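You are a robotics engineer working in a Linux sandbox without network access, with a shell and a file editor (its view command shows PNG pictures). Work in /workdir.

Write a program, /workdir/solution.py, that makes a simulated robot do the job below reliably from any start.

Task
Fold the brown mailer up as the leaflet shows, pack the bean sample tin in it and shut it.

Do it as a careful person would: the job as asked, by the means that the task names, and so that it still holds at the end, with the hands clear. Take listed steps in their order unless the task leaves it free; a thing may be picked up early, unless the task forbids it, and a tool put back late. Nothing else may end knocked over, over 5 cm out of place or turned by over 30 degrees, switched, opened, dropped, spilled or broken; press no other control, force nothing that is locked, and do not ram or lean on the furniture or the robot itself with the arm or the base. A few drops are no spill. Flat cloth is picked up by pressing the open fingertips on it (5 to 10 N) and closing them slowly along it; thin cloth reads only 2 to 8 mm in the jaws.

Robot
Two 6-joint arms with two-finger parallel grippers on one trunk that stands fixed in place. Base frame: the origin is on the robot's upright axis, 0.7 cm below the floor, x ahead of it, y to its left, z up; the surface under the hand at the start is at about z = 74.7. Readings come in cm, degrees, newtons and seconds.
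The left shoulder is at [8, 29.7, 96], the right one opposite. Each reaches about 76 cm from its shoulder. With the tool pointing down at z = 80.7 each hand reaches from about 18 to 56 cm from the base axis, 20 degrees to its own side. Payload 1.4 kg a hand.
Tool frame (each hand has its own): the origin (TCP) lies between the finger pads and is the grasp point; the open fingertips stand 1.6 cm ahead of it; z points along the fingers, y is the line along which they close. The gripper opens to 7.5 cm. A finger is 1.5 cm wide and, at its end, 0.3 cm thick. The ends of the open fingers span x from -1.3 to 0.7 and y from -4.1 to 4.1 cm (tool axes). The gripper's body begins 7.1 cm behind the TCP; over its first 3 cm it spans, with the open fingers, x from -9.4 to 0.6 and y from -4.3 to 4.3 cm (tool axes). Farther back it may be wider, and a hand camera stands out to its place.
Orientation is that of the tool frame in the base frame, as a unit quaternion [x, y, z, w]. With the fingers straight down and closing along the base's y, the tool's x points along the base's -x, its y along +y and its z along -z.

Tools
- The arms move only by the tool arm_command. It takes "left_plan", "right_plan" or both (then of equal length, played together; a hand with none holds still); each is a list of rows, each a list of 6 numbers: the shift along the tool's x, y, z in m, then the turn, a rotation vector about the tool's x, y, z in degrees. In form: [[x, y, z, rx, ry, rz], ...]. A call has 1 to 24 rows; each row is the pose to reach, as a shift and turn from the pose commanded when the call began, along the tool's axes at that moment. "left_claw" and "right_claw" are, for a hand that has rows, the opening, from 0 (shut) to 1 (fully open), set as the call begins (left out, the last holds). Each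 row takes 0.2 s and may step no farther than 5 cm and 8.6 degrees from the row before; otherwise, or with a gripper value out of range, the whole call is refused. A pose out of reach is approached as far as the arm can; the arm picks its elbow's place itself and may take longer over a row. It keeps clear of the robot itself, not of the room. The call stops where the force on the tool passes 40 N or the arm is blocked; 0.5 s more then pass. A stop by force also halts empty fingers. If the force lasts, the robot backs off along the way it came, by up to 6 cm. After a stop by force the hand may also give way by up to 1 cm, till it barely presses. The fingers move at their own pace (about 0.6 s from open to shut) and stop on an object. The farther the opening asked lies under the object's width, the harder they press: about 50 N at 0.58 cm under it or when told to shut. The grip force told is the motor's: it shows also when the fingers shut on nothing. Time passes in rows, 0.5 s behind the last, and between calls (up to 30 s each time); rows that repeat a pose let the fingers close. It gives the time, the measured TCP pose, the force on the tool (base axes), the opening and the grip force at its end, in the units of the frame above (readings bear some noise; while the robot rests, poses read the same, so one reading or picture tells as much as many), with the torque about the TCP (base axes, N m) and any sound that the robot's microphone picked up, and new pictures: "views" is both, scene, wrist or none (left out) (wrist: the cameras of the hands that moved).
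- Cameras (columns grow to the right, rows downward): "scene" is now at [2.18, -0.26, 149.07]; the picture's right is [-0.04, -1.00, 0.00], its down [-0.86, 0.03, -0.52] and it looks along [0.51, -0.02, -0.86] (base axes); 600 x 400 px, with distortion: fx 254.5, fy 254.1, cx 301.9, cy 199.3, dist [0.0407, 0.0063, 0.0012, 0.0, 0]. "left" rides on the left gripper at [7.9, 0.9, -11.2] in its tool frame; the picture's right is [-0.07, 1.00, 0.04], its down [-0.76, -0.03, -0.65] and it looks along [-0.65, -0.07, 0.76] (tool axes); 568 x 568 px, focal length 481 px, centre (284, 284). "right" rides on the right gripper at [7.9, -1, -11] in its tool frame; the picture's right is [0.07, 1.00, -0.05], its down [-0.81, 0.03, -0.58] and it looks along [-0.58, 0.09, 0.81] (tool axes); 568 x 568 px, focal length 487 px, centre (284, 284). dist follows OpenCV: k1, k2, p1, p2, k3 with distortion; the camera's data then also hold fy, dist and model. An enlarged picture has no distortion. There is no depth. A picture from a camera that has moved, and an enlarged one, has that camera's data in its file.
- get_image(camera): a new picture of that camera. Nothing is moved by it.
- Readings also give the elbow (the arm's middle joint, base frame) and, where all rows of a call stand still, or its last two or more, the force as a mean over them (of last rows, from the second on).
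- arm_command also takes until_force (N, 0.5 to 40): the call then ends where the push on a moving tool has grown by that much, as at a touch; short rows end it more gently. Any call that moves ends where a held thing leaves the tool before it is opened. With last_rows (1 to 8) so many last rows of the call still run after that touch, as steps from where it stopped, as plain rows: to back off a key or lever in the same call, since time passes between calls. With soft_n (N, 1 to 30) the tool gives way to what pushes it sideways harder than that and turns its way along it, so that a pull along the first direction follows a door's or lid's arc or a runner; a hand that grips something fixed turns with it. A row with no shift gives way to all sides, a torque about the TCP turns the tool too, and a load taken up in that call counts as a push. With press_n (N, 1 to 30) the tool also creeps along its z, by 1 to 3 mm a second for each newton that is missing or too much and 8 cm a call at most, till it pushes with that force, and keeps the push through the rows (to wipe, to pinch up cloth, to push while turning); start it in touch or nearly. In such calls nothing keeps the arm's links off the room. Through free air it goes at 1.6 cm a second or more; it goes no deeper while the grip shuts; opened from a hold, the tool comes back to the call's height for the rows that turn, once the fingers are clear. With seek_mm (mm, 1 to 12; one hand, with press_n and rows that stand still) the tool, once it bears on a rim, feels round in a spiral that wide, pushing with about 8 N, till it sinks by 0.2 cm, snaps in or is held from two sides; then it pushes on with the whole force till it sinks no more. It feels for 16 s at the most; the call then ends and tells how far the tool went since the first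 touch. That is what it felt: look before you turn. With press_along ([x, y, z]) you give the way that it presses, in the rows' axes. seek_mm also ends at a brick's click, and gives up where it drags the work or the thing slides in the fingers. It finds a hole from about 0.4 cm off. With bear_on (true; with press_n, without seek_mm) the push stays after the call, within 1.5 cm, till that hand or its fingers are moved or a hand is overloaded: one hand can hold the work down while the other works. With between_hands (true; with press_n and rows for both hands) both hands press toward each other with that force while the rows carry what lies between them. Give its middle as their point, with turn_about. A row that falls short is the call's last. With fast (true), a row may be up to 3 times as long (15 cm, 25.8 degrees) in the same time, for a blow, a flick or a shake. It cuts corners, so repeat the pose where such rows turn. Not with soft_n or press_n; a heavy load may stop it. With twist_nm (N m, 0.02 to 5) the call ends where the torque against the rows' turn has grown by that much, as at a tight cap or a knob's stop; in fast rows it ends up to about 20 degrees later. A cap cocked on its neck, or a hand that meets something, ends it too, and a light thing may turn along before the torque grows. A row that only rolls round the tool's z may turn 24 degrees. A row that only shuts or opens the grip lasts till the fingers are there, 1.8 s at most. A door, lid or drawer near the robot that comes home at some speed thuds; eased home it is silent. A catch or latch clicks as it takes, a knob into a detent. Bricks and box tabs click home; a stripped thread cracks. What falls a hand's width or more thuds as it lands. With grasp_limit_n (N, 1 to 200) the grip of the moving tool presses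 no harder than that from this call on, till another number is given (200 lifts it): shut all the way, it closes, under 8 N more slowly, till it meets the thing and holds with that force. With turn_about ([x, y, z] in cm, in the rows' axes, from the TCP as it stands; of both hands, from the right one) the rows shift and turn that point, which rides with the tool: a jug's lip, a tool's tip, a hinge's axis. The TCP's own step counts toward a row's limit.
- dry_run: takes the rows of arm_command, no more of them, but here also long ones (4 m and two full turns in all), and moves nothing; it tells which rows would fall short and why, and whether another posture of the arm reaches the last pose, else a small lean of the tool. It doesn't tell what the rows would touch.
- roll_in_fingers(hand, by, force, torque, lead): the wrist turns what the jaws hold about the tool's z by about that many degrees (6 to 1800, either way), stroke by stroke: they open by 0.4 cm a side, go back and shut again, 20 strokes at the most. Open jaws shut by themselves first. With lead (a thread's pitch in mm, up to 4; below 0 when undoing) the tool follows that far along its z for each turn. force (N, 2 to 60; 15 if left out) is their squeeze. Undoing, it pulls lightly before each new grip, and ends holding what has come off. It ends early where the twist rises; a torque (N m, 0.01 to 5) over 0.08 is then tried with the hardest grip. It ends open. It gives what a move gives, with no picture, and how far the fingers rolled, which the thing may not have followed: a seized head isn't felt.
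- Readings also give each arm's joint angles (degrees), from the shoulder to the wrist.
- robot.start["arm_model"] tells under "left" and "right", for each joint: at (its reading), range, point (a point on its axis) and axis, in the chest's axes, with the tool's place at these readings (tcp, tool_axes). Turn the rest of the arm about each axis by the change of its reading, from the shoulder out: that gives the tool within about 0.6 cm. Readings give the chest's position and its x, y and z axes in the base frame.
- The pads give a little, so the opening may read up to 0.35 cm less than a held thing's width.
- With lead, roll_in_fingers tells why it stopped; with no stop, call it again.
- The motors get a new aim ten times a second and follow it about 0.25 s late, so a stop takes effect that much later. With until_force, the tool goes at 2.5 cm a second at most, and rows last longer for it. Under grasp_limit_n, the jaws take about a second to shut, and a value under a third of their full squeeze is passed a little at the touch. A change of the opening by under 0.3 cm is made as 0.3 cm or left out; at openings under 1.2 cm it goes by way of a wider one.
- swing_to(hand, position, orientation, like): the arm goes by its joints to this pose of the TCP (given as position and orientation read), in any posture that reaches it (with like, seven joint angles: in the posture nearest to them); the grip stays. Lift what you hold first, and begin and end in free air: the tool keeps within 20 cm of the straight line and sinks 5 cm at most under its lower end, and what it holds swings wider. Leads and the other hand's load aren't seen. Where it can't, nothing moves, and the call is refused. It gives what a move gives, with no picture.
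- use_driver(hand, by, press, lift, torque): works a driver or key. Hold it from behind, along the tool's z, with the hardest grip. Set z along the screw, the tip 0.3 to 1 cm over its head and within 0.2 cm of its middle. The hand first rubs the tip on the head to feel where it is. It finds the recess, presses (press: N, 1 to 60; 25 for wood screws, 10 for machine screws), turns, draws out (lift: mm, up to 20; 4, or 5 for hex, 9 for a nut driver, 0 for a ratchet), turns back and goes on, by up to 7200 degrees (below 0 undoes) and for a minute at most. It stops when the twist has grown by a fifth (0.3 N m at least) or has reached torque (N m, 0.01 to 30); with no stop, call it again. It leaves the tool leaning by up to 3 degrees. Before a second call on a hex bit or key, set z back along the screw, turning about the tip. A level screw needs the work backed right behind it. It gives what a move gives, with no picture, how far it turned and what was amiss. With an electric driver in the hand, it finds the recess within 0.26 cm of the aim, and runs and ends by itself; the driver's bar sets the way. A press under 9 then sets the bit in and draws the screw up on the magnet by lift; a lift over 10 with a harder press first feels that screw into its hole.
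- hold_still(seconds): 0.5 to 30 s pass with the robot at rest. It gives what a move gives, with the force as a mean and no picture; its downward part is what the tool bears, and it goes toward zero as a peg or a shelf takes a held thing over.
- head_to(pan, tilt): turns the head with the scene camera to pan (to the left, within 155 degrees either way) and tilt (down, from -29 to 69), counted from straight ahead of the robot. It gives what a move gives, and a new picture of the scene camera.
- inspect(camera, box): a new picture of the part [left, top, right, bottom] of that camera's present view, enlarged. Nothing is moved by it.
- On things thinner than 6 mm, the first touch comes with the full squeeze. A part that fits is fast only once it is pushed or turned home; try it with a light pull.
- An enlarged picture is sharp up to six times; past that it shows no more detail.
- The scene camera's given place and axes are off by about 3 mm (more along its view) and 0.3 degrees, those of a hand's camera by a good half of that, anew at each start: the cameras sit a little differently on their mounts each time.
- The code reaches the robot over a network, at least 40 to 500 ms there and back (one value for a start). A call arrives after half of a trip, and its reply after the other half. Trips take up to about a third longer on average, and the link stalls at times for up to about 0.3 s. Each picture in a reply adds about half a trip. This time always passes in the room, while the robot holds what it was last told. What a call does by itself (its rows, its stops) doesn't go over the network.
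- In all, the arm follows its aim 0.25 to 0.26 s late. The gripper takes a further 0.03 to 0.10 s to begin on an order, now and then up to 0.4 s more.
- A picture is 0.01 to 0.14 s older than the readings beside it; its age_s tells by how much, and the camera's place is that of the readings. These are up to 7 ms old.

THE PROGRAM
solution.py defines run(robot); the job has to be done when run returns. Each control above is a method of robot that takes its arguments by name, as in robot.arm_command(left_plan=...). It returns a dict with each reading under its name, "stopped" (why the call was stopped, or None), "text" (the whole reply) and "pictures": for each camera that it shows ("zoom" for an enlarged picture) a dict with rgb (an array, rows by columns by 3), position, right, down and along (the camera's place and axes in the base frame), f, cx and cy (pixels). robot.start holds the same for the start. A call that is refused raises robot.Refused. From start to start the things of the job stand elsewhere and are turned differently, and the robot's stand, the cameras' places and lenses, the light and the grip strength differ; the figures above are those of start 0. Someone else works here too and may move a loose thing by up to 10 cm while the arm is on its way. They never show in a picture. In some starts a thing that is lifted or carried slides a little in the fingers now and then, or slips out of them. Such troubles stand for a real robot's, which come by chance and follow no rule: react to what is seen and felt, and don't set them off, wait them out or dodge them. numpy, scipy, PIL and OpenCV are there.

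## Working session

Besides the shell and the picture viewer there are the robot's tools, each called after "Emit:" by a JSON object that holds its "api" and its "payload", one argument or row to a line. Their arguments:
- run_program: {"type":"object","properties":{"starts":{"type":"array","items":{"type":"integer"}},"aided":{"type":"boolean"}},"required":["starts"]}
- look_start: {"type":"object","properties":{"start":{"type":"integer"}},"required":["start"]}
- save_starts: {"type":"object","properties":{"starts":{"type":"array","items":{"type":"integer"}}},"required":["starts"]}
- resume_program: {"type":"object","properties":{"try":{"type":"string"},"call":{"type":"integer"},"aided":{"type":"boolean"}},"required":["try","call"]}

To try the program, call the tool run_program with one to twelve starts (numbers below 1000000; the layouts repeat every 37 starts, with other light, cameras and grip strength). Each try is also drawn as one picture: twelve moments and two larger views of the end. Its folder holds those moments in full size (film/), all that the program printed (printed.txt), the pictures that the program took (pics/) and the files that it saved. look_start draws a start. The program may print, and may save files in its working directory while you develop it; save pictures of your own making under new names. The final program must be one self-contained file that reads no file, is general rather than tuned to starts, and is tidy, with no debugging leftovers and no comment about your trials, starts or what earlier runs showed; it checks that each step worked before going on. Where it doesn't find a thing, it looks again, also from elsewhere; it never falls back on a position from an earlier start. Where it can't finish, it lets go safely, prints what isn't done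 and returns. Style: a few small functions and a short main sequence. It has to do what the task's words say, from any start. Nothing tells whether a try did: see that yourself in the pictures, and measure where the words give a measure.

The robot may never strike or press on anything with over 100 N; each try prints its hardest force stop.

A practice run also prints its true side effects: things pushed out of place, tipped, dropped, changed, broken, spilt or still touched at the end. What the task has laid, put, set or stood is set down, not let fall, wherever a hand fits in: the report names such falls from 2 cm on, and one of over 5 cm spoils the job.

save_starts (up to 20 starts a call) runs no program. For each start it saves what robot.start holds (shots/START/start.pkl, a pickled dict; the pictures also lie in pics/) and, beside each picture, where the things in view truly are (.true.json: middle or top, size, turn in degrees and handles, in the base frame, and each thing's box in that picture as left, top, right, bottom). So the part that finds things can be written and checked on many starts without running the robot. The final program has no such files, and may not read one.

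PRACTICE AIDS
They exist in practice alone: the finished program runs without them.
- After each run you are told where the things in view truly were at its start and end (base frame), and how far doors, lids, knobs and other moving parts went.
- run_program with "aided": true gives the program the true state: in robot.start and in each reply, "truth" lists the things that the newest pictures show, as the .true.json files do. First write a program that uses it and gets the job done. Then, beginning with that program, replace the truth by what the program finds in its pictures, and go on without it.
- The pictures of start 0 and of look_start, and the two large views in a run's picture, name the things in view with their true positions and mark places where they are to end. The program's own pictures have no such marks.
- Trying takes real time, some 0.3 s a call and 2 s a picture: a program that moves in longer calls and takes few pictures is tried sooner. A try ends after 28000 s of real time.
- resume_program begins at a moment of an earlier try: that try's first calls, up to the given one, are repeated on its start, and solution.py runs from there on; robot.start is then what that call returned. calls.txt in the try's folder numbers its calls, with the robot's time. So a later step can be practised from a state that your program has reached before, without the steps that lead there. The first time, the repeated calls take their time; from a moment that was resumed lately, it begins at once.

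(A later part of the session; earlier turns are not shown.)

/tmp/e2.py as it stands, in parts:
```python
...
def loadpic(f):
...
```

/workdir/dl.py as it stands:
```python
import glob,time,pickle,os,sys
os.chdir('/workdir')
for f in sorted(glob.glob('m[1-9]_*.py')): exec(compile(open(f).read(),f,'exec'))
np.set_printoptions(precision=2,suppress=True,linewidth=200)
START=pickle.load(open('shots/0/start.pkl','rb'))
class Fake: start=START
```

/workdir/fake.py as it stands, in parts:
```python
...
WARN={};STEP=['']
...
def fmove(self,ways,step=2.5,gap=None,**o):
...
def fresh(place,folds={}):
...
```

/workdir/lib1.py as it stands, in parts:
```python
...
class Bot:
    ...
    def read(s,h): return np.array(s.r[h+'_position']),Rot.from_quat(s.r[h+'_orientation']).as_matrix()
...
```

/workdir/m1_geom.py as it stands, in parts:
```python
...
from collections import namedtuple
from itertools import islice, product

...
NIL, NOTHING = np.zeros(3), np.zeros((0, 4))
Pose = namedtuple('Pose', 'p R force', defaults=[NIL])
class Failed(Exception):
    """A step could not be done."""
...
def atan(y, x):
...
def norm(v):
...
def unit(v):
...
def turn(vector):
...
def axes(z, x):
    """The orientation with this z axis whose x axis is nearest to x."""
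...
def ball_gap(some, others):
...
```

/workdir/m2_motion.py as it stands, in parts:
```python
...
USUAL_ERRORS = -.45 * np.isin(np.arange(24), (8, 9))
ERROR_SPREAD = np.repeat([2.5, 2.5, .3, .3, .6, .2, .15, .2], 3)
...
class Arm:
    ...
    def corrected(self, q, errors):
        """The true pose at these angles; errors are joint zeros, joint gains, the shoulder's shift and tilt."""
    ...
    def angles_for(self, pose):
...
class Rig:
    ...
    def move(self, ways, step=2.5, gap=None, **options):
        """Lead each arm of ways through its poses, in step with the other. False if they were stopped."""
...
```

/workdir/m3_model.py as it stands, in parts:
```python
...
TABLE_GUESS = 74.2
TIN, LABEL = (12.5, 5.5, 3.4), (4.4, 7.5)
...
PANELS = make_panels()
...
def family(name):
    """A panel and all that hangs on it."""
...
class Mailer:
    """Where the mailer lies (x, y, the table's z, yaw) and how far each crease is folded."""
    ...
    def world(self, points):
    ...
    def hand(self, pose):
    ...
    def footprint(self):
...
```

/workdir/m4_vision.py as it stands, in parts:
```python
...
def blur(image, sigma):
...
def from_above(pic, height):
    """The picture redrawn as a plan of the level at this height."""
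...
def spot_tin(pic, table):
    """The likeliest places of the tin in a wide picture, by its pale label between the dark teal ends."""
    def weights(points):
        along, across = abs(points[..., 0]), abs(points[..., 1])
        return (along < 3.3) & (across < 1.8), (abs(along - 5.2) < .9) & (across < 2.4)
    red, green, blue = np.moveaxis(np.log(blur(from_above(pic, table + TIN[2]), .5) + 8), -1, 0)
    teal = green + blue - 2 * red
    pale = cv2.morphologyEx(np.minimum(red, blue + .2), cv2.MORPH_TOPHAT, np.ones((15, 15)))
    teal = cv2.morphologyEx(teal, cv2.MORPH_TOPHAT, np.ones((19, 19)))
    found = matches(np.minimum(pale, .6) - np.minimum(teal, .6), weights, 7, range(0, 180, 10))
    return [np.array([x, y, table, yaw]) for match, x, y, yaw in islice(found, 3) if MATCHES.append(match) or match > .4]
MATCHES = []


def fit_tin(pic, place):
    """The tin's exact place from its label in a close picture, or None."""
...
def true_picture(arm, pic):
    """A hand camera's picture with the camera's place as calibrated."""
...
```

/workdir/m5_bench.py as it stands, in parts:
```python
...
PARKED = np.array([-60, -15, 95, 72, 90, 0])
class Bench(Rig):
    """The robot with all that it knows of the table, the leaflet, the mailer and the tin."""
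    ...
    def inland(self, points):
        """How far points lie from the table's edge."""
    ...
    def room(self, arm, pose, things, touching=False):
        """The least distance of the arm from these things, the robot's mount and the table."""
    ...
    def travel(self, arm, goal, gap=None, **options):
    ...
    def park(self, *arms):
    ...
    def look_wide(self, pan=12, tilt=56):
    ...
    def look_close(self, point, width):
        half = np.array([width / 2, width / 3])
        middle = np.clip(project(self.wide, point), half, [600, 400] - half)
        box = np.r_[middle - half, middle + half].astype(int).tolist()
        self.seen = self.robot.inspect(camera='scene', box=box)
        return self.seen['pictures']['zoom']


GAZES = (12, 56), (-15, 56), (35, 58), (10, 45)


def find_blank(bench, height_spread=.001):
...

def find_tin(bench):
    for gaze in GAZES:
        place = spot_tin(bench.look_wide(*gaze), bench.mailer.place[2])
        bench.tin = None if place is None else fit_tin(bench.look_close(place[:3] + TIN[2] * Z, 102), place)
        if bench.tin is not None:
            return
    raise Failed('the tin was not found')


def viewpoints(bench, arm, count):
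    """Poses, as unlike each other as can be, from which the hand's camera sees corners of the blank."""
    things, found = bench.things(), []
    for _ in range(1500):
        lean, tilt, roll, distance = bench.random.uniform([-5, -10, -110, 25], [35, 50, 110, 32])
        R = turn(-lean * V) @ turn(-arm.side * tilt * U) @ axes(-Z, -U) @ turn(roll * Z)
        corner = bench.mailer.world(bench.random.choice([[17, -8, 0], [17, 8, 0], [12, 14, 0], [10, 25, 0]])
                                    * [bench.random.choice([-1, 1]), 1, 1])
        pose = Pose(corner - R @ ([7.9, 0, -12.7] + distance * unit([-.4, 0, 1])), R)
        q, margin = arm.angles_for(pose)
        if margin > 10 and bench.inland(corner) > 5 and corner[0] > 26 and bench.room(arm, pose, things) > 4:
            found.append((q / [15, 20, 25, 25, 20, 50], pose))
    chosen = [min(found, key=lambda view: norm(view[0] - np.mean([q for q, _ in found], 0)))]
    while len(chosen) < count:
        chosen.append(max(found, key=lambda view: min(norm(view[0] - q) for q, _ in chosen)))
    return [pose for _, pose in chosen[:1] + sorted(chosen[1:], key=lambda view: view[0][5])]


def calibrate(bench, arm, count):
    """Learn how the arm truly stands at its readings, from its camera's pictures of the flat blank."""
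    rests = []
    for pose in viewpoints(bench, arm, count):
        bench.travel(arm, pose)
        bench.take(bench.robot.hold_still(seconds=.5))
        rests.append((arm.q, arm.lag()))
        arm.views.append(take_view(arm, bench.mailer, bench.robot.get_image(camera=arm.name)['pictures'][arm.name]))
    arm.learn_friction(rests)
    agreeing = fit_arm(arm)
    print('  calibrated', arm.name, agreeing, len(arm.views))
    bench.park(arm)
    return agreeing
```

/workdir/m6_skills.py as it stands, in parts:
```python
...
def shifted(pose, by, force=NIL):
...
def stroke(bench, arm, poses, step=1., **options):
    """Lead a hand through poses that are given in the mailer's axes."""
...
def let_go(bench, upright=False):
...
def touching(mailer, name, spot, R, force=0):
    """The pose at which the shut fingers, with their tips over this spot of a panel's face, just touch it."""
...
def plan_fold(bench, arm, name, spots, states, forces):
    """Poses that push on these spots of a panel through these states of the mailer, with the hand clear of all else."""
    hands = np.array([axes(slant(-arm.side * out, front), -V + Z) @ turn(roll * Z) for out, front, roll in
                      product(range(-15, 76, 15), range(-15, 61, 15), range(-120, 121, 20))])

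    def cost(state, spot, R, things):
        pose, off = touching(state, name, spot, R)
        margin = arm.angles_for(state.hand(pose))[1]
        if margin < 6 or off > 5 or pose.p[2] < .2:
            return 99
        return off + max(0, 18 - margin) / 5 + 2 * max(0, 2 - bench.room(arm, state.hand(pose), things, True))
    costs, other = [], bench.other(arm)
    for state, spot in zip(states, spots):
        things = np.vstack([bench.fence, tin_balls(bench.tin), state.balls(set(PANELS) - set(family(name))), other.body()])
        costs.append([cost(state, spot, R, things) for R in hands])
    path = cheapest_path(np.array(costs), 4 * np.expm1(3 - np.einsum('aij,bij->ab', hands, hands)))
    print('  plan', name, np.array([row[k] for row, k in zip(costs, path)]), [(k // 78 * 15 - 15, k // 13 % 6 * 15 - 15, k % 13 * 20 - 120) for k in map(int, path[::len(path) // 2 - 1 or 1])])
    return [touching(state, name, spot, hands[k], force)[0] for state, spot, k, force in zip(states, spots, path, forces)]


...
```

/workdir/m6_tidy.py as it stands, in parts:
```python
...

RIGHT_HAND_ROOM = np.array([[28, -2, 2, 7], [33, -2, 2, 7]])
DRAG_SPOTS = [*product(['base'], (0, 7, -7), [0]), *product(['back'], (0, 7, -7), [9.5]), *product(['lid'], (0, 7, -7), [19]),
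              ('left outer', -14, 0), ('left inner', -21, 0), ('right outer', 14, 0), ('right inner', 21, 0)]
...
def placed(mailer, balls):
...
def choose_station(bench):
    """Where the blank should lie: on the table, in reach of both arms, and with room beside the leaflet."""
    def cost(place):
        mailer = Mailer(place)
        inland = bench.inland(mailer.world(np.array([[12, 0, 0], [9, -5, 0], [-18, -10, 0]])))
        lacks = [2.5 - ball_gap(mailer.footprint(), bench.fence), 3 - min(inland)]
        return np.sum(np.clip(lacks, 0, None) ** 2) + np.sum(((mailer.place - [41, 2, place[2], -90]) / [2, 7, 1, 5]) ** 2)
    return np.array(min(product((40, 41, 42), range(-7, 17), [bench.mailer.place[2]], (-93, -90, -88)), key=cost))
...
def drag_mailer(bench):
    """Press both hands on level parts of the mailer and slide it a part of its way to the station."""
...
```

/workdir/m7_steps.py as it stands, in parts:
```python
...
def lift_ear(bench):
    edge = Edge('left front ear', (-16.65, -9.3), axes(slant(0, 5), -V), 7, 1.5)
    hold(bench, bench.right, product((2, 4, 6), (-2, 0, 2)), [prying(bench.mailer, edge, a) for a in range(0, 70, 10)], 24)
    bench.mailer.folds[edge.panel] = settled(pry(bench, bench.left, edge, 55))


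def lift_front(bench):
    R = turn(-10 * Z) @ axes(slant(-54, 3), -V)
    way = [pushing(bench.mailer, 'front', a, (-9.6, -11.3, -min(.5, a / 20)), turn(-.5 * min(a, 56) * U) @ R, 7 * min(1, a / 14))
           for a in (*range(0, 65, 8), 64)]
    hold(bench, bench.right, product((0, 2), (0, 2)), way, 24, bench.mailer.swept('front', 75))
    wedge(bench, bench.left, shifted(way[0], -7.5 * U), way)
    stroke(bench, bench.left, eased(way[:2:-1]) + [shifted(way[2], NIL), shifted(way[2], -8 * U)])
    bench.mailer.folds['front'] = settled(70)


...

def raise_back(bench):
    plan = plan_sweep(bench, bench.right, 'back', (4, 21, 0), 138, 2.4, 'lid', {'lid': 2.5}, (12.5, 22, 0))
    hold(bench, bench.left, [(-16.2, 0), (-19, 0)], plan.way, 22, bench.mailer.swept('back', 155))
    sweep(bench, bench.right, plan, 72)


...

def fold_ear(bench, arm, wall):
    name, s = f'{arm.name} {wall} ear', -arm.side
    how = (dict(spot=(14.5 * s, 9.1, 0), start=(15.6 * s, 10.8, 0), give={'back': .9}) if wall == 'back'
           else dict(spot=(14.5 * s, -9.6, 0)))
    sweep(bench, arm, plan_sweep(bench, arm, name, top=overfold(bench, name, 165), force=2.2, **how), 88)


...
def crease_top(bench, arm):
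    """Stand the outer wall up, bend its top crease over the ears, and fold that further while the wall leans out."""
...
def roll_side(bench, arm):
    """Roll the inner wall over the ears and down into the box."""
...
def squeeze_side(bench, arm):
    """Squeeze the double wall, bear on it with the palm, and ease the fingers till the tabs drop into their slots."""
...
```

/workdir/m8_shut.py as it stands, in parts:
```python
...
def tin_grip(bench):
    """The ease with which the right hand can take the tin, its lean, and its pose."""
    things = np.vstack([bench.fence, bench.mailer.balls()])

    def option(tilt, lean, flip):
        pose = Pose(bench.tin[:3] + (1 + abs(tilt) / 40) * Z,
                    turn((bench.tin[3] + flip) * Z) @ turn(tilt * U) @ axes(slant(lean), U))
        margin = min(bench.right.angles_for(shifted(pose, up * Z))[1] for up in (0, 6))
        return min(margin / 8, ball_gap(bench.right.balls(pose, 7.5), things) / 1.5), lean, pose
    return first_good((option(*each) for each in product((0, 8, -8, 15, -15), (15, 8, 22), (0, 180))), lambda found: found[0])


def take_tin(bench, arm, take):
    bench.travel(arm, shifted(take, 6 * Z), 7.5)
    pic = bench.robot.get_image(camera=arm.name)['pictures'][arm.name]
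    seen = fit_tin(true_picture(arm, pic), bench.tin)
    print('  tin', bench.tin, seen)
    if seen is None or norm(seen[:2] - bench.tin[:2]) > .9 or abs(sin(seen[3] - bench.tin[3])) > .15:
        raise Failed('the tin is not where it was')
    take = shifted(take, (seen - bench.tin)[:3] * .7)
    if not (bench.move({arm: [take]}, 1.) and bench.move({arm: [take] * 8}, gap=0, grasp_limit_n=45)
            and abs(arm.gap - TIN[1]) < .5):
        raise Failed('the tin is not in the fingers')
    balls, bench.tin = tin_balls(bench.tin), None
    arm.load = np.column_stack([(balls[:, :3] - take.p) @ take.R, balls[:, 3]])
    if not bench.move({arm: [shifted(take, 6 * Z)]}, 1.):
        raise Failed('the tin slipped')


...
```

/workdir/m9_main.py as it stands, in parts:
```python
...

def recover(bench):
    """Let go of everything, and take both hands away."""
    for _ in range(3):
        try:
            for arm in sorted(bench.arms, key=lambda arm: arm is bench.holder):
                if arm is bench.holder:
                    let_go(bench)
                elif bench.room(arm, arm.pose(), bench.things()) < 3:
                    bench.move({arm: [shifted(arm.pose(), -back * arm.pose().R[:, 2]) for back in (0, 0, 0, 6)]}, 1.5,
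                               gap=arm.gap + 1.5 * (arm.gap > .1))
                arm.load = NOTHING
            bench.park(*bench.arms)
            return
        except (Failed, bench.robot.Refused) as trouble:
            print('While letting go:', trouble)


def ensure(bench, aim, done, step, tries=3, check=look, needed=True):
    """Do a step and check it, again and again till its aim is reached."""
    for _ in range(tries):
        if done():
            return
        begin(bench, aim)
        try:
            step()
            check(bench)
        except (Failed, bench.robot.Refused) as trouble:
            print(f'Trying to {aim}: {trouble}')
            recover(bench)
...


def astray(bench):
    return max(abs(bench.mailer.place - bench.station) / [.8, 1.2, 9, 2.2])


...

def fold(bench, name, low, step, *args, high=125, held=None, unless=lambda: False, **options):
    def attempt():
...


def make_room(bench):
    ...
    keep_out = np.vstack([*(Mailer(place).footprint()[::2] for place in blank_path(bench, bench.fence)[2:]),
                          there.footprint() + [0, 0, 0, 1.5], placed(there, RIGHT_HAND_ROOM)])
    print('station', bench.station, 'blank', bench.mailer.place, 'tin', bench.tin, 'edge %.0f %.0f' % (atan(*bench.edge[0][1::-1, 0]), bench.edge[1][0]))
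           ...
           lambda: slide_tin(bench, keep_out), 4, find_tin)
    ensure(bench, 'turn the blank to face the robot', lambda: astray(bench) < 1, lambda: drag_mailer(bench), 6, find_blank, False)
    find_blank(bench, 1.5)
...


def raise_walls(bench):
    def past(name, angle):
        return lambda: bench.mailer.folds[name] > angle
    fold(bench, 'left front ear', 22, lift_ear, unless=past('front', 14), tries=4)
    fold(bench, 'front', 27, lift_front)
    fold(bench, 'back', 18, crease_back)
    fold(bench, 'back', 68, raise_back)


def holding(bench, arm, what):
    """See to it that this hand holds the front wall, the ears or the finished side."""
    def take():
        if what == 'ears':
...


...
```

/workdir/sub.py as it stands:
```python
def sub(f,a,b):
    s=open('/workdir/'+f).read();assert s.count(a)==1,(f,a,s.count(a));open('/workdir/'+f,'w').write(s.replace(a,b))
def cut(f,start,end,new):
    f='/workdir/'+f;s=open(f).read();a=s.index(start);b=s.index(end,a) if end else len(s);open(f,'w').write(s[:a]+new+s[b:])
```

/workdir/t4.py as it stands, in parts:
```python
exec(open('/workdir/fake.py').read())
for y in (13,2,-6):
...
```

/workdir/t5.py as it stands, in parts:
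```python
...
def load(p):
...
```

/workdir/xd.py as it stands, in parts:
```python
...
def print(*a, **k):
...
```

```bash
cd /workdir && python3 mont.py /tmp/a.png 3 0.8 1 runs/094_start13/pics/612_scene.png runs/094_start13/pics/613_zoom.png runs/094_start13/pics/598_right.png; cat > /tmp/e3.py <<'E'
__name__='x';exec(open('/tmp/e2.py').read())
for f,z in (('094_start13/pics/612',74.2),('097_start8/pics/693',73.4)):
    p=loadpic('runs/'+f+'_scene.png');print(spot_tin(p,z))
p=loadpic('runs/094_start13/pics/612_scene.png')
red, green, blue = np.moveaxis(np.log(blur(from_above(p, 74.2 + TIN[2]), .5) + 8), -1, 0)
r=int((3+65)*2)
for ch in red,green,blue: print(ch[r-22:r+22:2,82])
E
python3 /tmp/e3.py
```

```text
[array([ 66. ,  37.5,  74.2, 140. ]), array([  5. , -33.5,  74.2,  10. ]), array([80. ,  4.5, 74.2, 90. ])]
[array([ 67.5, -18.5,  73.4,  10. ]), array([ 30.5,  84.5,  73.4, 170. ]), array([85.5, -4.5, 73.4, 50. ])]
[3.74 3.82 4.22 4.32 4.17 3.54 4.35 5.28 5.29 5.28 5.28 5.28 5.26 5.22 4.09 3.44 3.54 4.1  4.31 4.42 4.63 3.81]
[3.44 3.54 4.02 4.16 4.45 4.33 4.6  5.2  5.19 5.18 5.17 5.17 5.15 5.14 4.41 4.18 3.82 3.87 4.09 4.18 4.41 3.84]
[3.02 3.23 3.74 3.9  4.41 4.33 4.54 5.1  5.08 5.08 5.07 5.07 5.04 5.05 4.35 4.19 3.66 3.61 3.86 3.93 4.17 3.63]
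```

View /tmp/a.png

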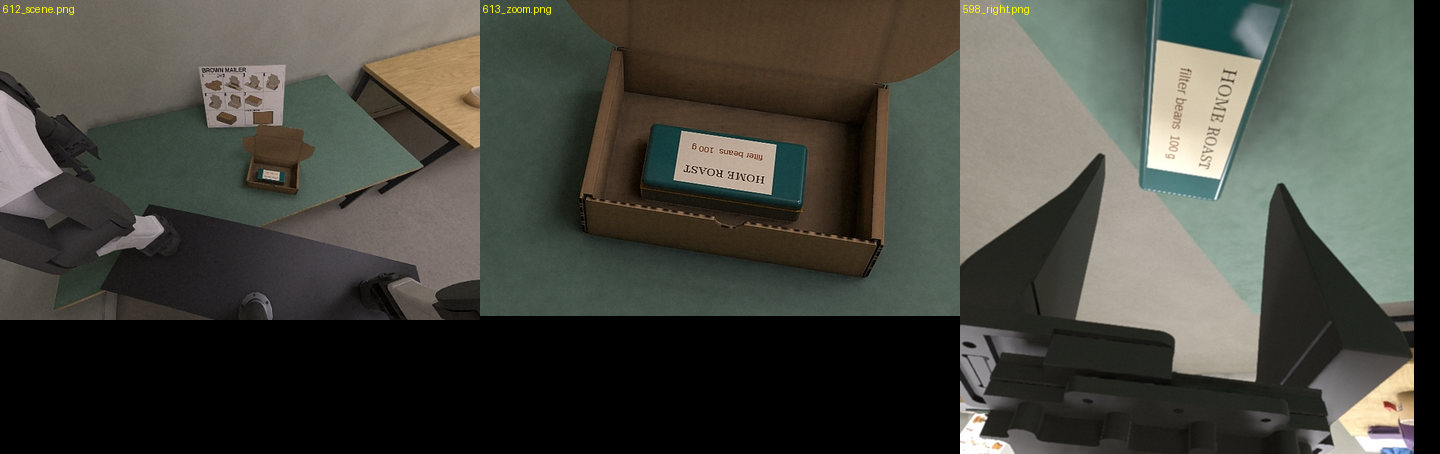

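```bash
cd /workdir && cat > e.py <<'E'
from sub import *
sub('m4_vision.py','teal = green + blue - 2 * red','teal = (green + blue) / 2 - red')
cut('m5_bench.py','def find_tin','def calibrate','''def find_tin(bench):
    """Look for the tin from the head, and then behind the mailer from the right hand."""
    def views():
        for gaze in GAZES[:2]:
            for place in spot_tin(bench.look_wide(*gaze), table):
                yield bench.look_close(place[:3] + TIN[2] * Z, 102), place
        for pose in viewpoints(bench, bench.right, 5, [(22, 4, 0), (19, 15, 0), (15, 26, 0), (4, 22, 0)]):
            bench.travel(bench.right, pose)
            pic = bench.look_from(bench.right)
            yield from product([pic], spot_tin(pic, table))
    table, bench.tin = bench.mailer.place[2], None
    bench.tin = next((place for place in starmap(fit_tin, views()) if place is not None), None)
    bench.park(bench.right)
    if bench.tin is None:
        raise Failed('the tin was not found')


def viewpoints(bench, arm, count, spots):
    """Poses, as unlike each other as can be, from which the hand's camera sees these spots in the mailer's axes."""
    things, found = bench.things(), []
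    for _ in range(1500):
        lean, tilt, roll, distance = bench.random.uniform([-5, -10, -110, 25], [35, 50, 110, 32])
        R = turn(-lean * V) @ turn(-arm.side * tilt * U) @ axes(-Z, -U) @ turn(roll * Z)
        spot = bench.mailer.world(bench.random.choice(spots))
        pose = Pose(spot - R @ ([7.9, 0, -12.7] + distance * unit([-.4, 0, 1])), R)
        q, margin = arm.angles_for(pose)
        if margin > 10 and bench.inland(spot) > 5 and spot[0] > 26 and bench.room(arm, pose, things) > 4.5:
            found.append((q / [15, 20, 25, 25, 20, 50], pose))
    chosen = [min(found, key=lambda view: norm(view[0] - np.mean([q for q, _ in found], 0)))]
    while len(chosen) < count:
        chosen.append(max(found, key=lambda view: min(norm(view[0] - q) for q, _ in chosen)))
    return [pose for _, pose in chosen[:1] + sorted(chosen[1:], key=lambda view: view[0][5])]


''')
sub('m5_bench.py','viewpoints(bench, arm, count):','viewpoints(bench, arm, count, BLANK_CORNERS):')
sub('m5_bench.py','''(10, 45)
''','''(10, 45)
BLANK_CORNERS = [(s * u, v, 0) for u, v in ((17, -8), (17, 8), (12, 14), (10, 25)) for s in (1, -1)]
''')
sub('m5_bench.py','''['pictures']['zoom']
''','''['pictures']['zoom']

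    def look_from(self, arm):
        return true_picture(arm, self.robot.get_image(camera=arm.name)['pictures'][arm.name])
''')
sub('m8_shut.py','''    pic = bench.robot.get_image(camera=arm.name)['pictures'][arm.name]
    seen = fit_tin(true_picture(arm, pic), bench.tin)
''','''    seen = fit_tin(bench.look_from(arm), bench.tin)
''')
sub('m8_shut.py','(15, 8, 22)','(15, 8, 22, 30)')
sub('m1_geom.py','islice, product','islice, product, starmap')
sub('m6_tidy.py','RIGHT_HAND_ROOM = np.array([[28, -2, 2, 7], [33, -2, 2, 7]])','''RIGHT_HAND_ROOM = np.array([[28, -2, 2, 7], [33, -2, 2, 7]])
LID_SHADOW = np.array([[17, 12, 2, 3], [17, 18, 2, 3], [16, 25, 2, 3]])''')
sub('m9_main.py','placed(there, RIGHT_HAND_ROOM)])','placed(there, RIGHT_HAND_ROOM), placed(there, LID_SHADOW)])')
sub('m6_skills.py','''    return [touching(state, name, spot, hands[k]''','''    if max(row[k] for row, k in zip(costs, path)) > 13:
        raise Failed(f'the {arm.name} hand has no room at the {name}')
    return [touching(state, name, spot, hands[k]''')
cut('m9_main.py','def recover','def ensure','''def back_off(bench, arm):
    """Set down the tin if the hand has it, open the fingers unless they are shut, and draw them out."""
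    if len(arm.load) and abs(arm.gap - TIN[1]) < .5:
        bench.move({arm: [shifted(arm.pose(), (bench.mailer.place[2] - arm.pose().p[2]) * Z)]}, .5, until_force=10)
    arm.load, pose = NOTHING, arm.pose()
    bench.move({arm: [pose] * 3}, gap=max(5, arm.gap + 1) * (arm.gap > .1))
    bench.move({arm: [shifted(pose, up * Z - 7 * pose.R[:, 2]) for up in (0, 3)]}, 1.5)


def recover(bench):
    """Let go of everything, and take both hands away."""
    for _ in range(3):
        try:
            for arm in sorted(bench.arms, key=lambda arm: arm is bench.holder):
                if arm is bench.holder:
                    let_go(bench)
                elif len(arm.load) or bench.room(arm, arm.pose(), bench.things()) < 3:
                    back_off(bench, arm)
            bench.park(*bench.arms)
            return
        except (Failed, bench.robot.Refused) as trouble:
            print('While letting go:', trouble)


''')
cut('m9_main.py','def astray','def fold(','''def bring_mailer(bench, slack, **options):
    """Drag the mailer till it lies at its station within this slack."""
    ensure(bench, 'turn the mailer to face the robot', lambda: all(abs(bench.mailer.place - bench.station) < slack),
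           lambda: drag_mailer(bench), needed=False, **options)


def straighten(bench):
    if not bench.held:
        bring_mailer(bench, (2.3, 3.5, 9, 6.5), tries=2)


''')
sub('m9_main.py',"""ensure(bench, 'turn the blank to face the robot', lambda: astray(bench) < 1, lambda: drag_mailer(bench), 6, find_blank, False)""",
 "bring_mailer(bench, (.8, 1.2, 9, 2.2), tries=6, check=find_blank)")
cut('m9_main.py','def raise_walls','def holding','''def raise_walls(bench):
    def attempt():
        straighten(bench)
        fold(bench, 'left front ear', 22, lift_ear, unless=lambda: bench.mailer.folds['front'] > 14, tries=4)
        fold(bench, 'front', 25, lift_front)
        fold(bench, 'back', 22, crease_back)
        straighten(bench)
        raise_back(bench)
    ensure(bench, 'raise the front and back wall', lambda: bench.mailer.folds['back'] > 58, attempt)


''')
sub('m7_steps.py','(4, 21, 0), 138,','(4, 21, 0), 142,')
E
python3 e.py; python3 /tmp/e2.py | awk '{print}' | grep -v ' 097/[01][0-9][0-9] ' | paste - - | expand -t 55
cat > t3.py <<'E'
# commanded-pose check of the whole sequence with random arm errors: t3.py seed n ; V=step names to show prints
exec(open('/workdir/fake.py').read())
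import io,contextlib
rng=np.random.default_rng(int(sys.argv[1]))
def pinch(b,arm,pose,t): stroke(b,arm,[pose],gap=.8*t)
def state(b,*a): b.clicks+=1
for it in range(int(sys.argv[2])):
    pl=(rng.choice([38.7,41,44.3]),[14,-7,7,0][it%4],rng.uniform(73.2,75),rng.uniform(-96,-84))
    b=fresh(pl);L,R=b.arms
    for a in b.arms: a.errors=USUAL_ERRORS+ERROR_SPREAD*rng.normal(size=24)*np.r_[.25,.3,.35,.7,.7,.7,np.ones(18)]
    print('==',np.array(pl))
    def sag(b): b.mailer.folds['back']=55
    side=lambda a,o:[(pinch_front,o),(fold_ear,a,'back'),(sag,),(fold_ear,a,'front')]
    def roll(b,a): crease_top(b,a);roll_side(b,a);squeeze_side(b,a);let_go(b)
    for f,*a in [(lift_ear,),(lift_front,),(crease_back,),(raise_back,),*side(R,L),(raise_side,R),(let_go,),*side(L,R),(hold_ears,L),(lean_lid,),(roll,R),(pinch_side,R),(raise_side,L),(roll,L),(fold_wing,R),(fold_wing,L),(hold_ridge,L),(fold_tuck,),(lower_lid,),(tuck_in,),(let_go,),(press_lid,)][:int((sys.argv+[99])[3])]:
        o=io.StringIO();WARN.clear();IGNORE.clear()
        IGNORE.update({'lift_front':['left front ear'],'raise_back':family('lid'),'fold_ear':[a and '%s %s ear'%(a[0].name,a[-1])]}.get(f.__name__,PANELS))
        with contextlib.redirect_stdout(o):
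            try:
                f(b,*a)
                b.park(*[x for x in b.arms if x is not b.holder])
                if b.holder and not b.held: let_go(b);b.park(*b.arms)
            except Failed as e: WARN['',str(e)]=(0,0);b.holder=b.grip=b.held=None;[fmove(b,{x:[x.corrected(PARKED,x.errors)]}) for x in b.arms]
        w=' '.join('%s %s@%s'%(k[1],*v) for k,v in WARN.items())
        if f.__name__ in os.environ.get('V',''): w+=re.sub(r'\s+',' ',o.getvalue()).replace('0.','.').replace('. ',' ').replace(', ',',')
        if w: print(f.__name__,a[0].name[0] if a else '',w)
E
(V=raise_back,crease_back,fold_wing python3 t3.py 1 4 > /tmp/o1 2>&1 & V=raise_back,lift_ear,lift_front python3 t3.py 2 4 >/tmp/o2 2>&1; wait); cat /tmp/o1 /tmp/o2 | cut -c1-230
```

```text
0 st [0.92 0.61 0.58] [0, 67, 43]                      1 st [0.55 0.55 0.54] [71, 27, 40]
2 st [0.73 0.51 0.48] [0, 42, 47]                      3 st [0.75 0.58 0.47] [0, 57, 87]
4 st [0.88 0.56 0.47] [1, 67, 83]                      5 st [0.84 0.62 0.51] [0, 93, 49]
6 st [0.54 0.51 0.49] [53, 44, 95]                     7 st [0.88 0.55 0.54] [0, 43, 32]
8 st [0.87 0.53 0.52] [0, 56, 36]                      9 st [0.73 0.54 0.5 ] [0, 27, 56]
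10 st [0.87 0.65 0.61] [0, 89, 62]                     11 st [0.84 0.63 0.57] [1, 82, 46]
12 st [0.65 0.55 0.55] [0, 96, 62]                     13 st [0.93 0.55 0.54] [0, 58, 37]
14 st [0.94 0.57 0.55] [0, 35, 52]                     15 st [0.88 0.52 0.51] [0, 78, 37]
16 st [0.75 0.64 0.54] [0, 57, 56]                     17 st [0.6  0.59 0.54] [62, 0, 50]
18 st [0.96 0.59 0.55] [0, 76, 51]                     19 st [0.73 0.58 0.53] [0, 51, 17]
0 011/004 [0.87 0.57 0.57] [0, 67, 43]                 11 011/004 [0.86 0.55 0.55] [1, 74, 93]
13 011/004 [0.94 0.64 0.56] [0, 59, 59]                14 011/004 [0.97 0.56 0.55] [0, 50, 40]
2 011/004 [0.84 0.54 0.54] [0, 82, 28]                 4 011/004 [0.89 0.57 0.56] [0, 55, 69]
5 011/004 [0.83 0.54 0.53] [0, 61, 58]                 8 011/004 [0.88 0.54 0.49] [0, 57, 37]
13 094/594 [1.02 0.61 0.57] [15, 26, 59]               13 094/612 [0.71 0.57 0.54] [31, 59, 58]
8 097/693 [0.79 0.52 0.49] [12, 110, 48]               8 097/694 [0.81 0.5  0.49] [12, 35, 48]
8 097/695 [0.8  0.49 0.49] [12, 76, 35]                8 097/696 [0.8  0.5  0.49] [12, 35, 49]
== [ 41.   14.   74.9 -94.3]
crease_back  LIMl4 0.0@82 hold [ 8.5 1 ] [-.7 -.2 -.7] [ .7 -.2 -.7] -18 .1 
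raise_back   plan lid [2.6 2 1.4 1.3 .9 .5 .3 .3 .3 .3] [(75,15,-40),(75,0,-40),(60,-15,-40)] hold [-19 .] [ .2 .4 -.9] [ .6 -.8 -.2] -22 1.0 
fold_ear r MOUNT 0.9@119
fold_ear l LIMlfar 0.0@119
fold_ear l ARMS 0.3@119
fold_wing r  plan right wing [1.1 .7 .4 .3 .2 .2 .1 .1 .1    .4 2.4] [(75,0,-40),(75,0,-40),(60,60,-60)] hold [-4 -.5] [ .2 .4 -.9] [ .1 -.9 -.4] -20 1.0 
fold_wing l the left hand finds no free way 0@0 plan left wing [1.5 1.2 .8 .5 .4 .3 .2 .2 .1 .1 .1  .3 2.2] [(60,15,40),(60,15,40),(45,60,80)] hold [ 4 -.5] [-.3 .2 -1 ] [ .8 -.5 -.3] -20 .7 
lower_lid  the right hand has no room at the lid 0@0
tuck_in  the right hand finds no free way 0@0
Traceback (most recent call last):
  File "/workdir/t3.py", line 20, in <module>
    f(b,*a)
    ~^^^^^^
  File "m6_skills.py", line 113, in let_go
    withdraw(bench, arm, -5.5 * (held in ('front', 'side')) * grip.R[:, 2], 3 * Z)
                                                              ^^^^^^
AttributeError: 'NoneType' object has no attribute 'R'
== [ 44.3  14.   73.7 -86.2]
lift_ear   hold [ 6 -2.] [-.3 .2 -1 ] [ .4 -.9 -.3] -19 .2 
lift_front  the right hand finds no hold 0@0 hold [ .] [-.3 .2 -1 ] [- -1 -.2] -24 -9 
crease_back  the right hand finds no hold 0@0
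raise_back  the right hand has no room at the lid 0@0 plan lid [99 99 14.2 99 99 99 99 99 1.2 .5 .4 .4 .4] [(75,45,-40),(75,0,-40),(60,0,-40)] 
fold_ear r the right hand has no room at the right back ear 0@0
fold_ear r MOUNT -2.2@119
Traceback (most recent call last):
  File "/workdir/t3.py", line 20, in <module>
    f(b,*a)
    ~^^^^^^
  File "m7_steps.py", line 163, in raise_side
    R, before = axes(slant(52 * s, 15), -V), holder.pose().p
                                             ^^^^^^^^^^^
AttributeError: 'NoneType' object has no attribute 'pose'
```

```bash
cd /workdir && grep -h '^station' runs/097*/full.txt runs/069*/full.txt runs/066*/full.txt | sed 's/  */ /g'; cat > /tmp/e4.py <<'E'
exec(open('/workdir/dl.py').read())
np.set_printoptions(precision=1)
L=pickle.load(open('lay.pkl','rb'));L.update(pickle.load(open('lay2.pkl','rb')))
for s,(pl,tin,(n,off),fence) in sorted(L.items()):
    b=Bench(Fake);b.mailer=Mailer(pl);b.edge=(n[:,None],off);b.fence=fence;st=choose_station(b);m=Mailer(st)
    print(s,'edge %.0f %.0f'%(atan(n[1],n[0]),off),st,'fence %.1f'%ball_gap(m.footprint(),fence),b.inland(m.world(np.array([[12, 0, 0], [9, -5, 0], [-18, -10, 0]]))))
E
python3 /tmp/e4.py
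```

```text
station [ 42. 9. 73.3 -90. ] blank [ 41.4 20.1 73.3 -22. ] tin [ 70.1 0.9 73.3 115.5] edge 48 21
station [ 42. 8. 73.7 -90. ] blank [ 42.9 8.1 73.7 -47.8] tin [ 63.6 10.8 73.7 180. ] edge 48 21
station [ 41. 10. 74.5 -90. ] blank [ 27.6 22.9 74.5 -75.1] tin [63.4 21.9 74.5 78.2] edge 58 17
station [ 41. 2. 73.6 -90. ] blank [ 30.3 8.3 73.6 -46.1] tin [ 61.4 -13. 73.6 4.8] edge 40 12
station [ 41. -2. 73.8 -90. ] blank [ 33.1 15.2 73.8 -83.1] tin [ 50.1 -12.4 73.8 118.5] edge 12 13
station [ 41. 0. 73.4 -90. ] blank [ 32.4 0.6 73.4 -41.6] tin [ 55.8 -23.5 73.4 13. ] edge 36 14
station [ 41. 13. 73.3 -90. ] blank [ 41.5 20.1 73.3 -22. ] tin [ 70.1 0.9 73.3 115.5] edge 48 21
station [ 40. 1. 74.1 -90. ] blank [ 37.9 7.2 74.1 -58.9] tin [ 61.8 -21.4 74.1 90. ] edge 32 18
station [ 41. 15. 74.5 -90. ] blank [ 27.6 22.9 74.5 -75.1] tin [63.4 21.9 74.5 78.2] edge 58 17
station [ 41. -1. 73.6 -88. ] blank [ 30.3 8.3 73.6 -46.1] tin [ 61.4 -13. 73.6 4.7] edge 40 12
station [ 40. 1. 74.1 -90. ] blank [ 37.9 7.2 74.1 -58.9] tin [ 61.8 -21.4 74.1 90. ] edge 32 18
station [ 41. 15. 74.5 -90. ] blank [ 27.6 22.9 74.5 -75.1] tin [63.4 21.9 74.5 78.2] edge 58 17
station [ 41. -1. 73.6 -88. ] blank [ 30.3 8.3 73.6 -46.1] tin [ 61.4 -13. 73.6 4.6] edge 40 12
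0 edge -7 24 [ 41.    2.   74.8 -90. ] fence 2.5 [17.9 12.5  4. ]
1 edge 48 22 [ 42.    9.   73.4 -90. ] fence 9.6 [ 4.   2.9 19.6]
2 edge 58 17 [ 41.   10.   74.2 -90. ] fence 16.5 [ 2.9  2.8 23.2]
3 edge 30 17 [ 40.  -7.  75. -93.] fence 1.7 [ 7.2  4.7 15.4]
4 edge 44 11 [ 41.    2.   73.6 -90. ] fence 9.6 [11.3  9.8 24.9]
5 edge 40 12 [ 41.    2.   73.7 -90. ] fence 7.0 [12.7 10.8 24.3]
6 edge 37 20 [ 41.    2.   73.2 -90. ] fence 5.1 [ 6.8  4.7 16.9]
7 edge 12 13 [ 41.   -2.   73.5 -90. ] fence 2.1 [24.2 19.9 20.4]
8 edge 36 14 [ 41.    0.   73.3 -90. ] fence 2.7 [11.5  9.3 21.3]
9 edge 48 13 [ 41.    2.   73.2 -90. ] fence 13.3 [ 6.3  5.2 22.1]
10 edge 78 -1 [ 41.    6.   73.7 -90. ] fence 10.1 [ 3.   4.9 30.4]
11 edge 51 13 [ 41.    2.   74.2 -90. ] fence 16.8 [ 4.7  3.9 21.7]
12 edge 36 20 [ 41.    1.   73.5 -90. ] fence 2.3 [ 6.8  4.5 16.3]
13 edge 32 17 [ 40.   -1.   74.4 -90. ] fence 1.9 [ 9.3  6.7 17. ]
14 edge 58 11 [ 41.    3.   74.8 -90. ] fence 14.1 [ 3.4  3.3 23.3]
15 edge 13 24 [ 41.    2.   74.9 -90. ] fence 10.1 [13.7  9.5 10.9]
16 edge 59 15 [ 41.    8.   74.1 -90. ] fence 12.1 [ 2.7  2.7 23.3]
17 edge 47 13 [ 41.    2.   74.5 -90. ] fence 10.5 [ 7.2  6.  22.4]
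18 edge 38 17 [ 41.    2.   73.9 -90. ] fence 10.8 [ 9.3  7.3 20.2]
19 edge 48 -3 [ 41.    1.   74.6 -90. ] fence -2.7 [22.5 21.4 38.1]
```

```bash
cd /workdir && cat > e.py <<'E'
from sub import *
sub('m4_vision.py','''islice(found, 3) if MATCHES.append(match) or match > .4]
MATCHES = []
''','''islice(found, 4) if match > .45]
''')
sub('m6_tidy.py','[41, 2, place[2], -90]) / [2, 7, 1, 5]','BEST_STATION) / [2, 7, 1, 5]')
sub('m6_tidy.py','RIGHT_HAND_ROOM = np','BEST_STATION = np.array([41, 2, TABLE_GUESS, -90])\nRIGHT_HAND_ROOM = np')
cut('m9_main.py','def bring_mailer','def fold(','''def bring_mailer(bench, place, slack, **options):
    """Drag the mailer towards its station till it is within the slack of this place."""
    ensure(bench, 'turn the mailer to face the robot', lambda: all(abs(bench.mailer.place - place) < slack),
           lambda: drag_mailer(bench), needed=False, **options)


def straighten(bench):
    if not bench.held:
        bring_mailer(bench, np.clip(BEST_STATION, bench.station - 1, bench.station + 1), (2, 3, 9, 5.5), tries=2)


''')
sub('m9_main.py','bring_mailer(bench, (.8','bring_mailer(bench, bench.station, (.8')
sub('t3.py','[38.7,41,44.3]),[14,-7,7,0][it%4],rng.uniform(73.2,75),rng.uniform(-96,-84))','[39,41,43][it%4==0:]),[12,-8,7,0][it%4],rng.uniform(73.2,75),rng.uniform(-95,-85))')
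sub('t3.py','except Failed as e:','except (Failed,AttributeError) as e:')
E
python3 e.py; (V=raise_back python3 t3.py 1 5 > /tmp/o1 2>&1 & V=raise_back python3 t3.py 2 5 >/tmp/o2 2>&1; wait); cat /tmp/o1 /tmp/o2 | cut -c1-200
```

```text
== [ 41.   12.   74.9 -93.6]
crease_back  LIMl4 -0.0@82
raise_back   plan lid [2.6 1.9 1.2 1.1 .9 .7 .3 .2 .2 .2] [(60,15,-20),(75,0,-40),(45,-15,-40)] hold [-19 .] [ .2 .4 -.9] [ .6 -.8 -.2] -22 1.0 
fold_ear r MOUNT 0.1@119
fold_ear l ARMS 0.3@119
tuck_in  ARMS 0.4@99 LIMr4 -118.0@0
press_lid  the right hand finds no free way 0@0
== [ 41.   -8.   73.5 -87. ]
crease_back  LIMlfar 1.6@82 LIMrfar 0.0@87 MOUNT 1.2@90
raise_back   plan lid [2.5 2.5 4.1 3.2 3 .5 .4 .4 .3 .3] [(75,30,-60),(60,0,-40),(45,0,-40)] hold [-19 .] [ .5 .2 -.9] [ .1 -1 -.2] -22 1.0 
hold_ears l LIMl6 3.1@136
lean_lid  LIMl6 4.0@146
roll r LIMl6 3.0@0
fold_tuck  the right hand finds no free way 0@0
lower_lid  the right hand finds no free way 0@0
let_go  'NoneType' object has no attribute 'R' 0@0
== [ 43.    7.   74.3 -86.9]
crease_back  LIMl4 3.1@84
raise_back   plan lid [2.5 2.4 2.5 2.7 1.6 .7 .4 .4 .3 .3] [(75,30,-60),(75,0,-40),(45,0,-40)] hold [-19 .] [ .2 .4 -.9] [ .6 -.8 -.2] -22 1.0 
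fold_ear r MOUNT -0.4@119
fold_tuck  LIMrfar 0.9@73
lower_lid  the right hand has no room at the lid 0@0
tuck_in  the right hand finds no free way 0@0
let_go  'NoneType' object has no attribute 'R' 0@0
press_lid  the right hand finds no free way 0@0
== [ 43.    0.   74.7 -93.8]
crease_back  LIMlfar -0.0@84 LIMrfar 2.5@87
raise_back   plan lid [2.5 2 2.6 2.9 1.1 .5 .4 .4 .3 .3] [(75,30,-60),(60,0,-40),(45,0,-40)] hold [-19 .] [ .5 .2 -.9] [ .1 -1 -.2] -22 1.0 
fold_tuck  LIMr4 1.8@76
== [ 41.   12.   74.5 -89. ]
crease_back  LIMl4 0.0@84
raise_back   plan lid [2.5 2.4 2.1 1.7 .9 .7 .4 .4 .3 .3] [(75,30,-60),(75,0,-40),(45,0,-40)] hold [-19 .] [ .2 .4 -.9] [ .6 -.8 -.2] -22 1.0 
lower_lid  the right hand has no room at the lid 0@0
tuck_in  the right hand finds no free way 0@0
let_go  'NoneType' object has no attribute 'R' 0@0
press_lid  the right hand finds no free way 0@0
== [ 43.   12.   73.7 -86.9]
lift_ear  LIMrfar 3.7@0
lift_front  the right hand finds no hold 0@0
crease_back  LIMlfar 0.0@82
raise_back   plan lid [3.4 2.4 2.9 2.7 1.3 .9 .5 .4 .4 .4] [(75,30,-60),(75,0,-40),(60,0,-40)] hold [-19 .] [ .2 .4 -.9] [ .6 -.8 -.2] -22 1.0 
fold_ear r MOUNT -1.4@119
lower_lid  the right hand has no room at the lid 0@0
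tuck_in  the right hand finds no free way 0@0
let_go  'NoneType' object has no attribute 'R' 0@0
press_lid  the right hand finds no free way 0@0
== [ 39.  -8.  74. -86.]
crease_back  LIMrfar 0.0@87 LIMr4 -0.0@88
raise_back   plan lid [2.5 2.5 4.1 3.2 2.9 .5 .4 .4 .3 .3] [(75,30,-60),(60,0,-40),(45,0,-40)] hold [-19 .] [ .5 .2 -.9] [ .1 -1 -.2] -22 1.0 
hold_ears l LIMl6 3.9@136
fold_wing l the left hand finds no free way 0@0
fold_tuck  the right hand finds no free way 0@0
lower_lid  the right hand finds no free way 0@0
let_go  'NoneType' object has no attribute 'R' 0@0
== [ 39.    7.   74.8 -85.4]
lift_front  MOUNT 1.1@19
crease_back  LIMrfar 0.0@87
raise_back  LIMrfar 0.0@99 plan lid [2.5 2.3 2.1 2.3 1.3 .7 .4 .4 .3 .3] [(75,30,-60),(75,0,-40),(45,0,-40)] hold [-19 .] [ .2 .4 -.9] [ .6 -.8 -.2] -22 1.0 
fold_wing l LIMl4 2.0@55
lower_lid  the right hand has no room at the lid 0@0
let_go  'NoneType' object has no attribute 'R' 0@0
press_lid  LIMrfar -0.0@110
== [ 39.    0.   74.  -89.1]
raise_back  LIMrfar -0.0@0 plan lid [2.2 2.1 2.6 2.3 1.1 .5 .3 .2 .2 .2] [(75,15,-60),(60,0,-40),(45,-15,-40)] hold [-19 .] [ .2 .4 -.9] [ .6 -.8 -.2] -22 1.0 
fold_wing r LIMr4 3.8@55
fold_tuck  LIMr4 -0.0@76
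lower_lid  LIMrfar 1.8@85 LIMr4 1.5@85
== [ 41.   12.   74.6 -88.9]
crease_back  LIMl4 0.0@82
raise_back   plan lid [2.5 2 2.6 1.6 .9 .7 .4 .4 .3 .3] [(75,30,-60),(75,0,-40),(45,0,-40)] hold [-19 .] [ .2 .4 -.9] [ .6 -.8 -.2] -22 1.0 
fold_ear l ARMS 0.5@119
fold_wing l LIMr4 -143.9@53
lower_lid  the right hand has no room at the lid 0@0
tuck_in  the right hand finds no free way 0@0
let_go  'NoneType' object has no attribute 'R' 0@0
press_lid  the right hand finds no free way 0@0
```

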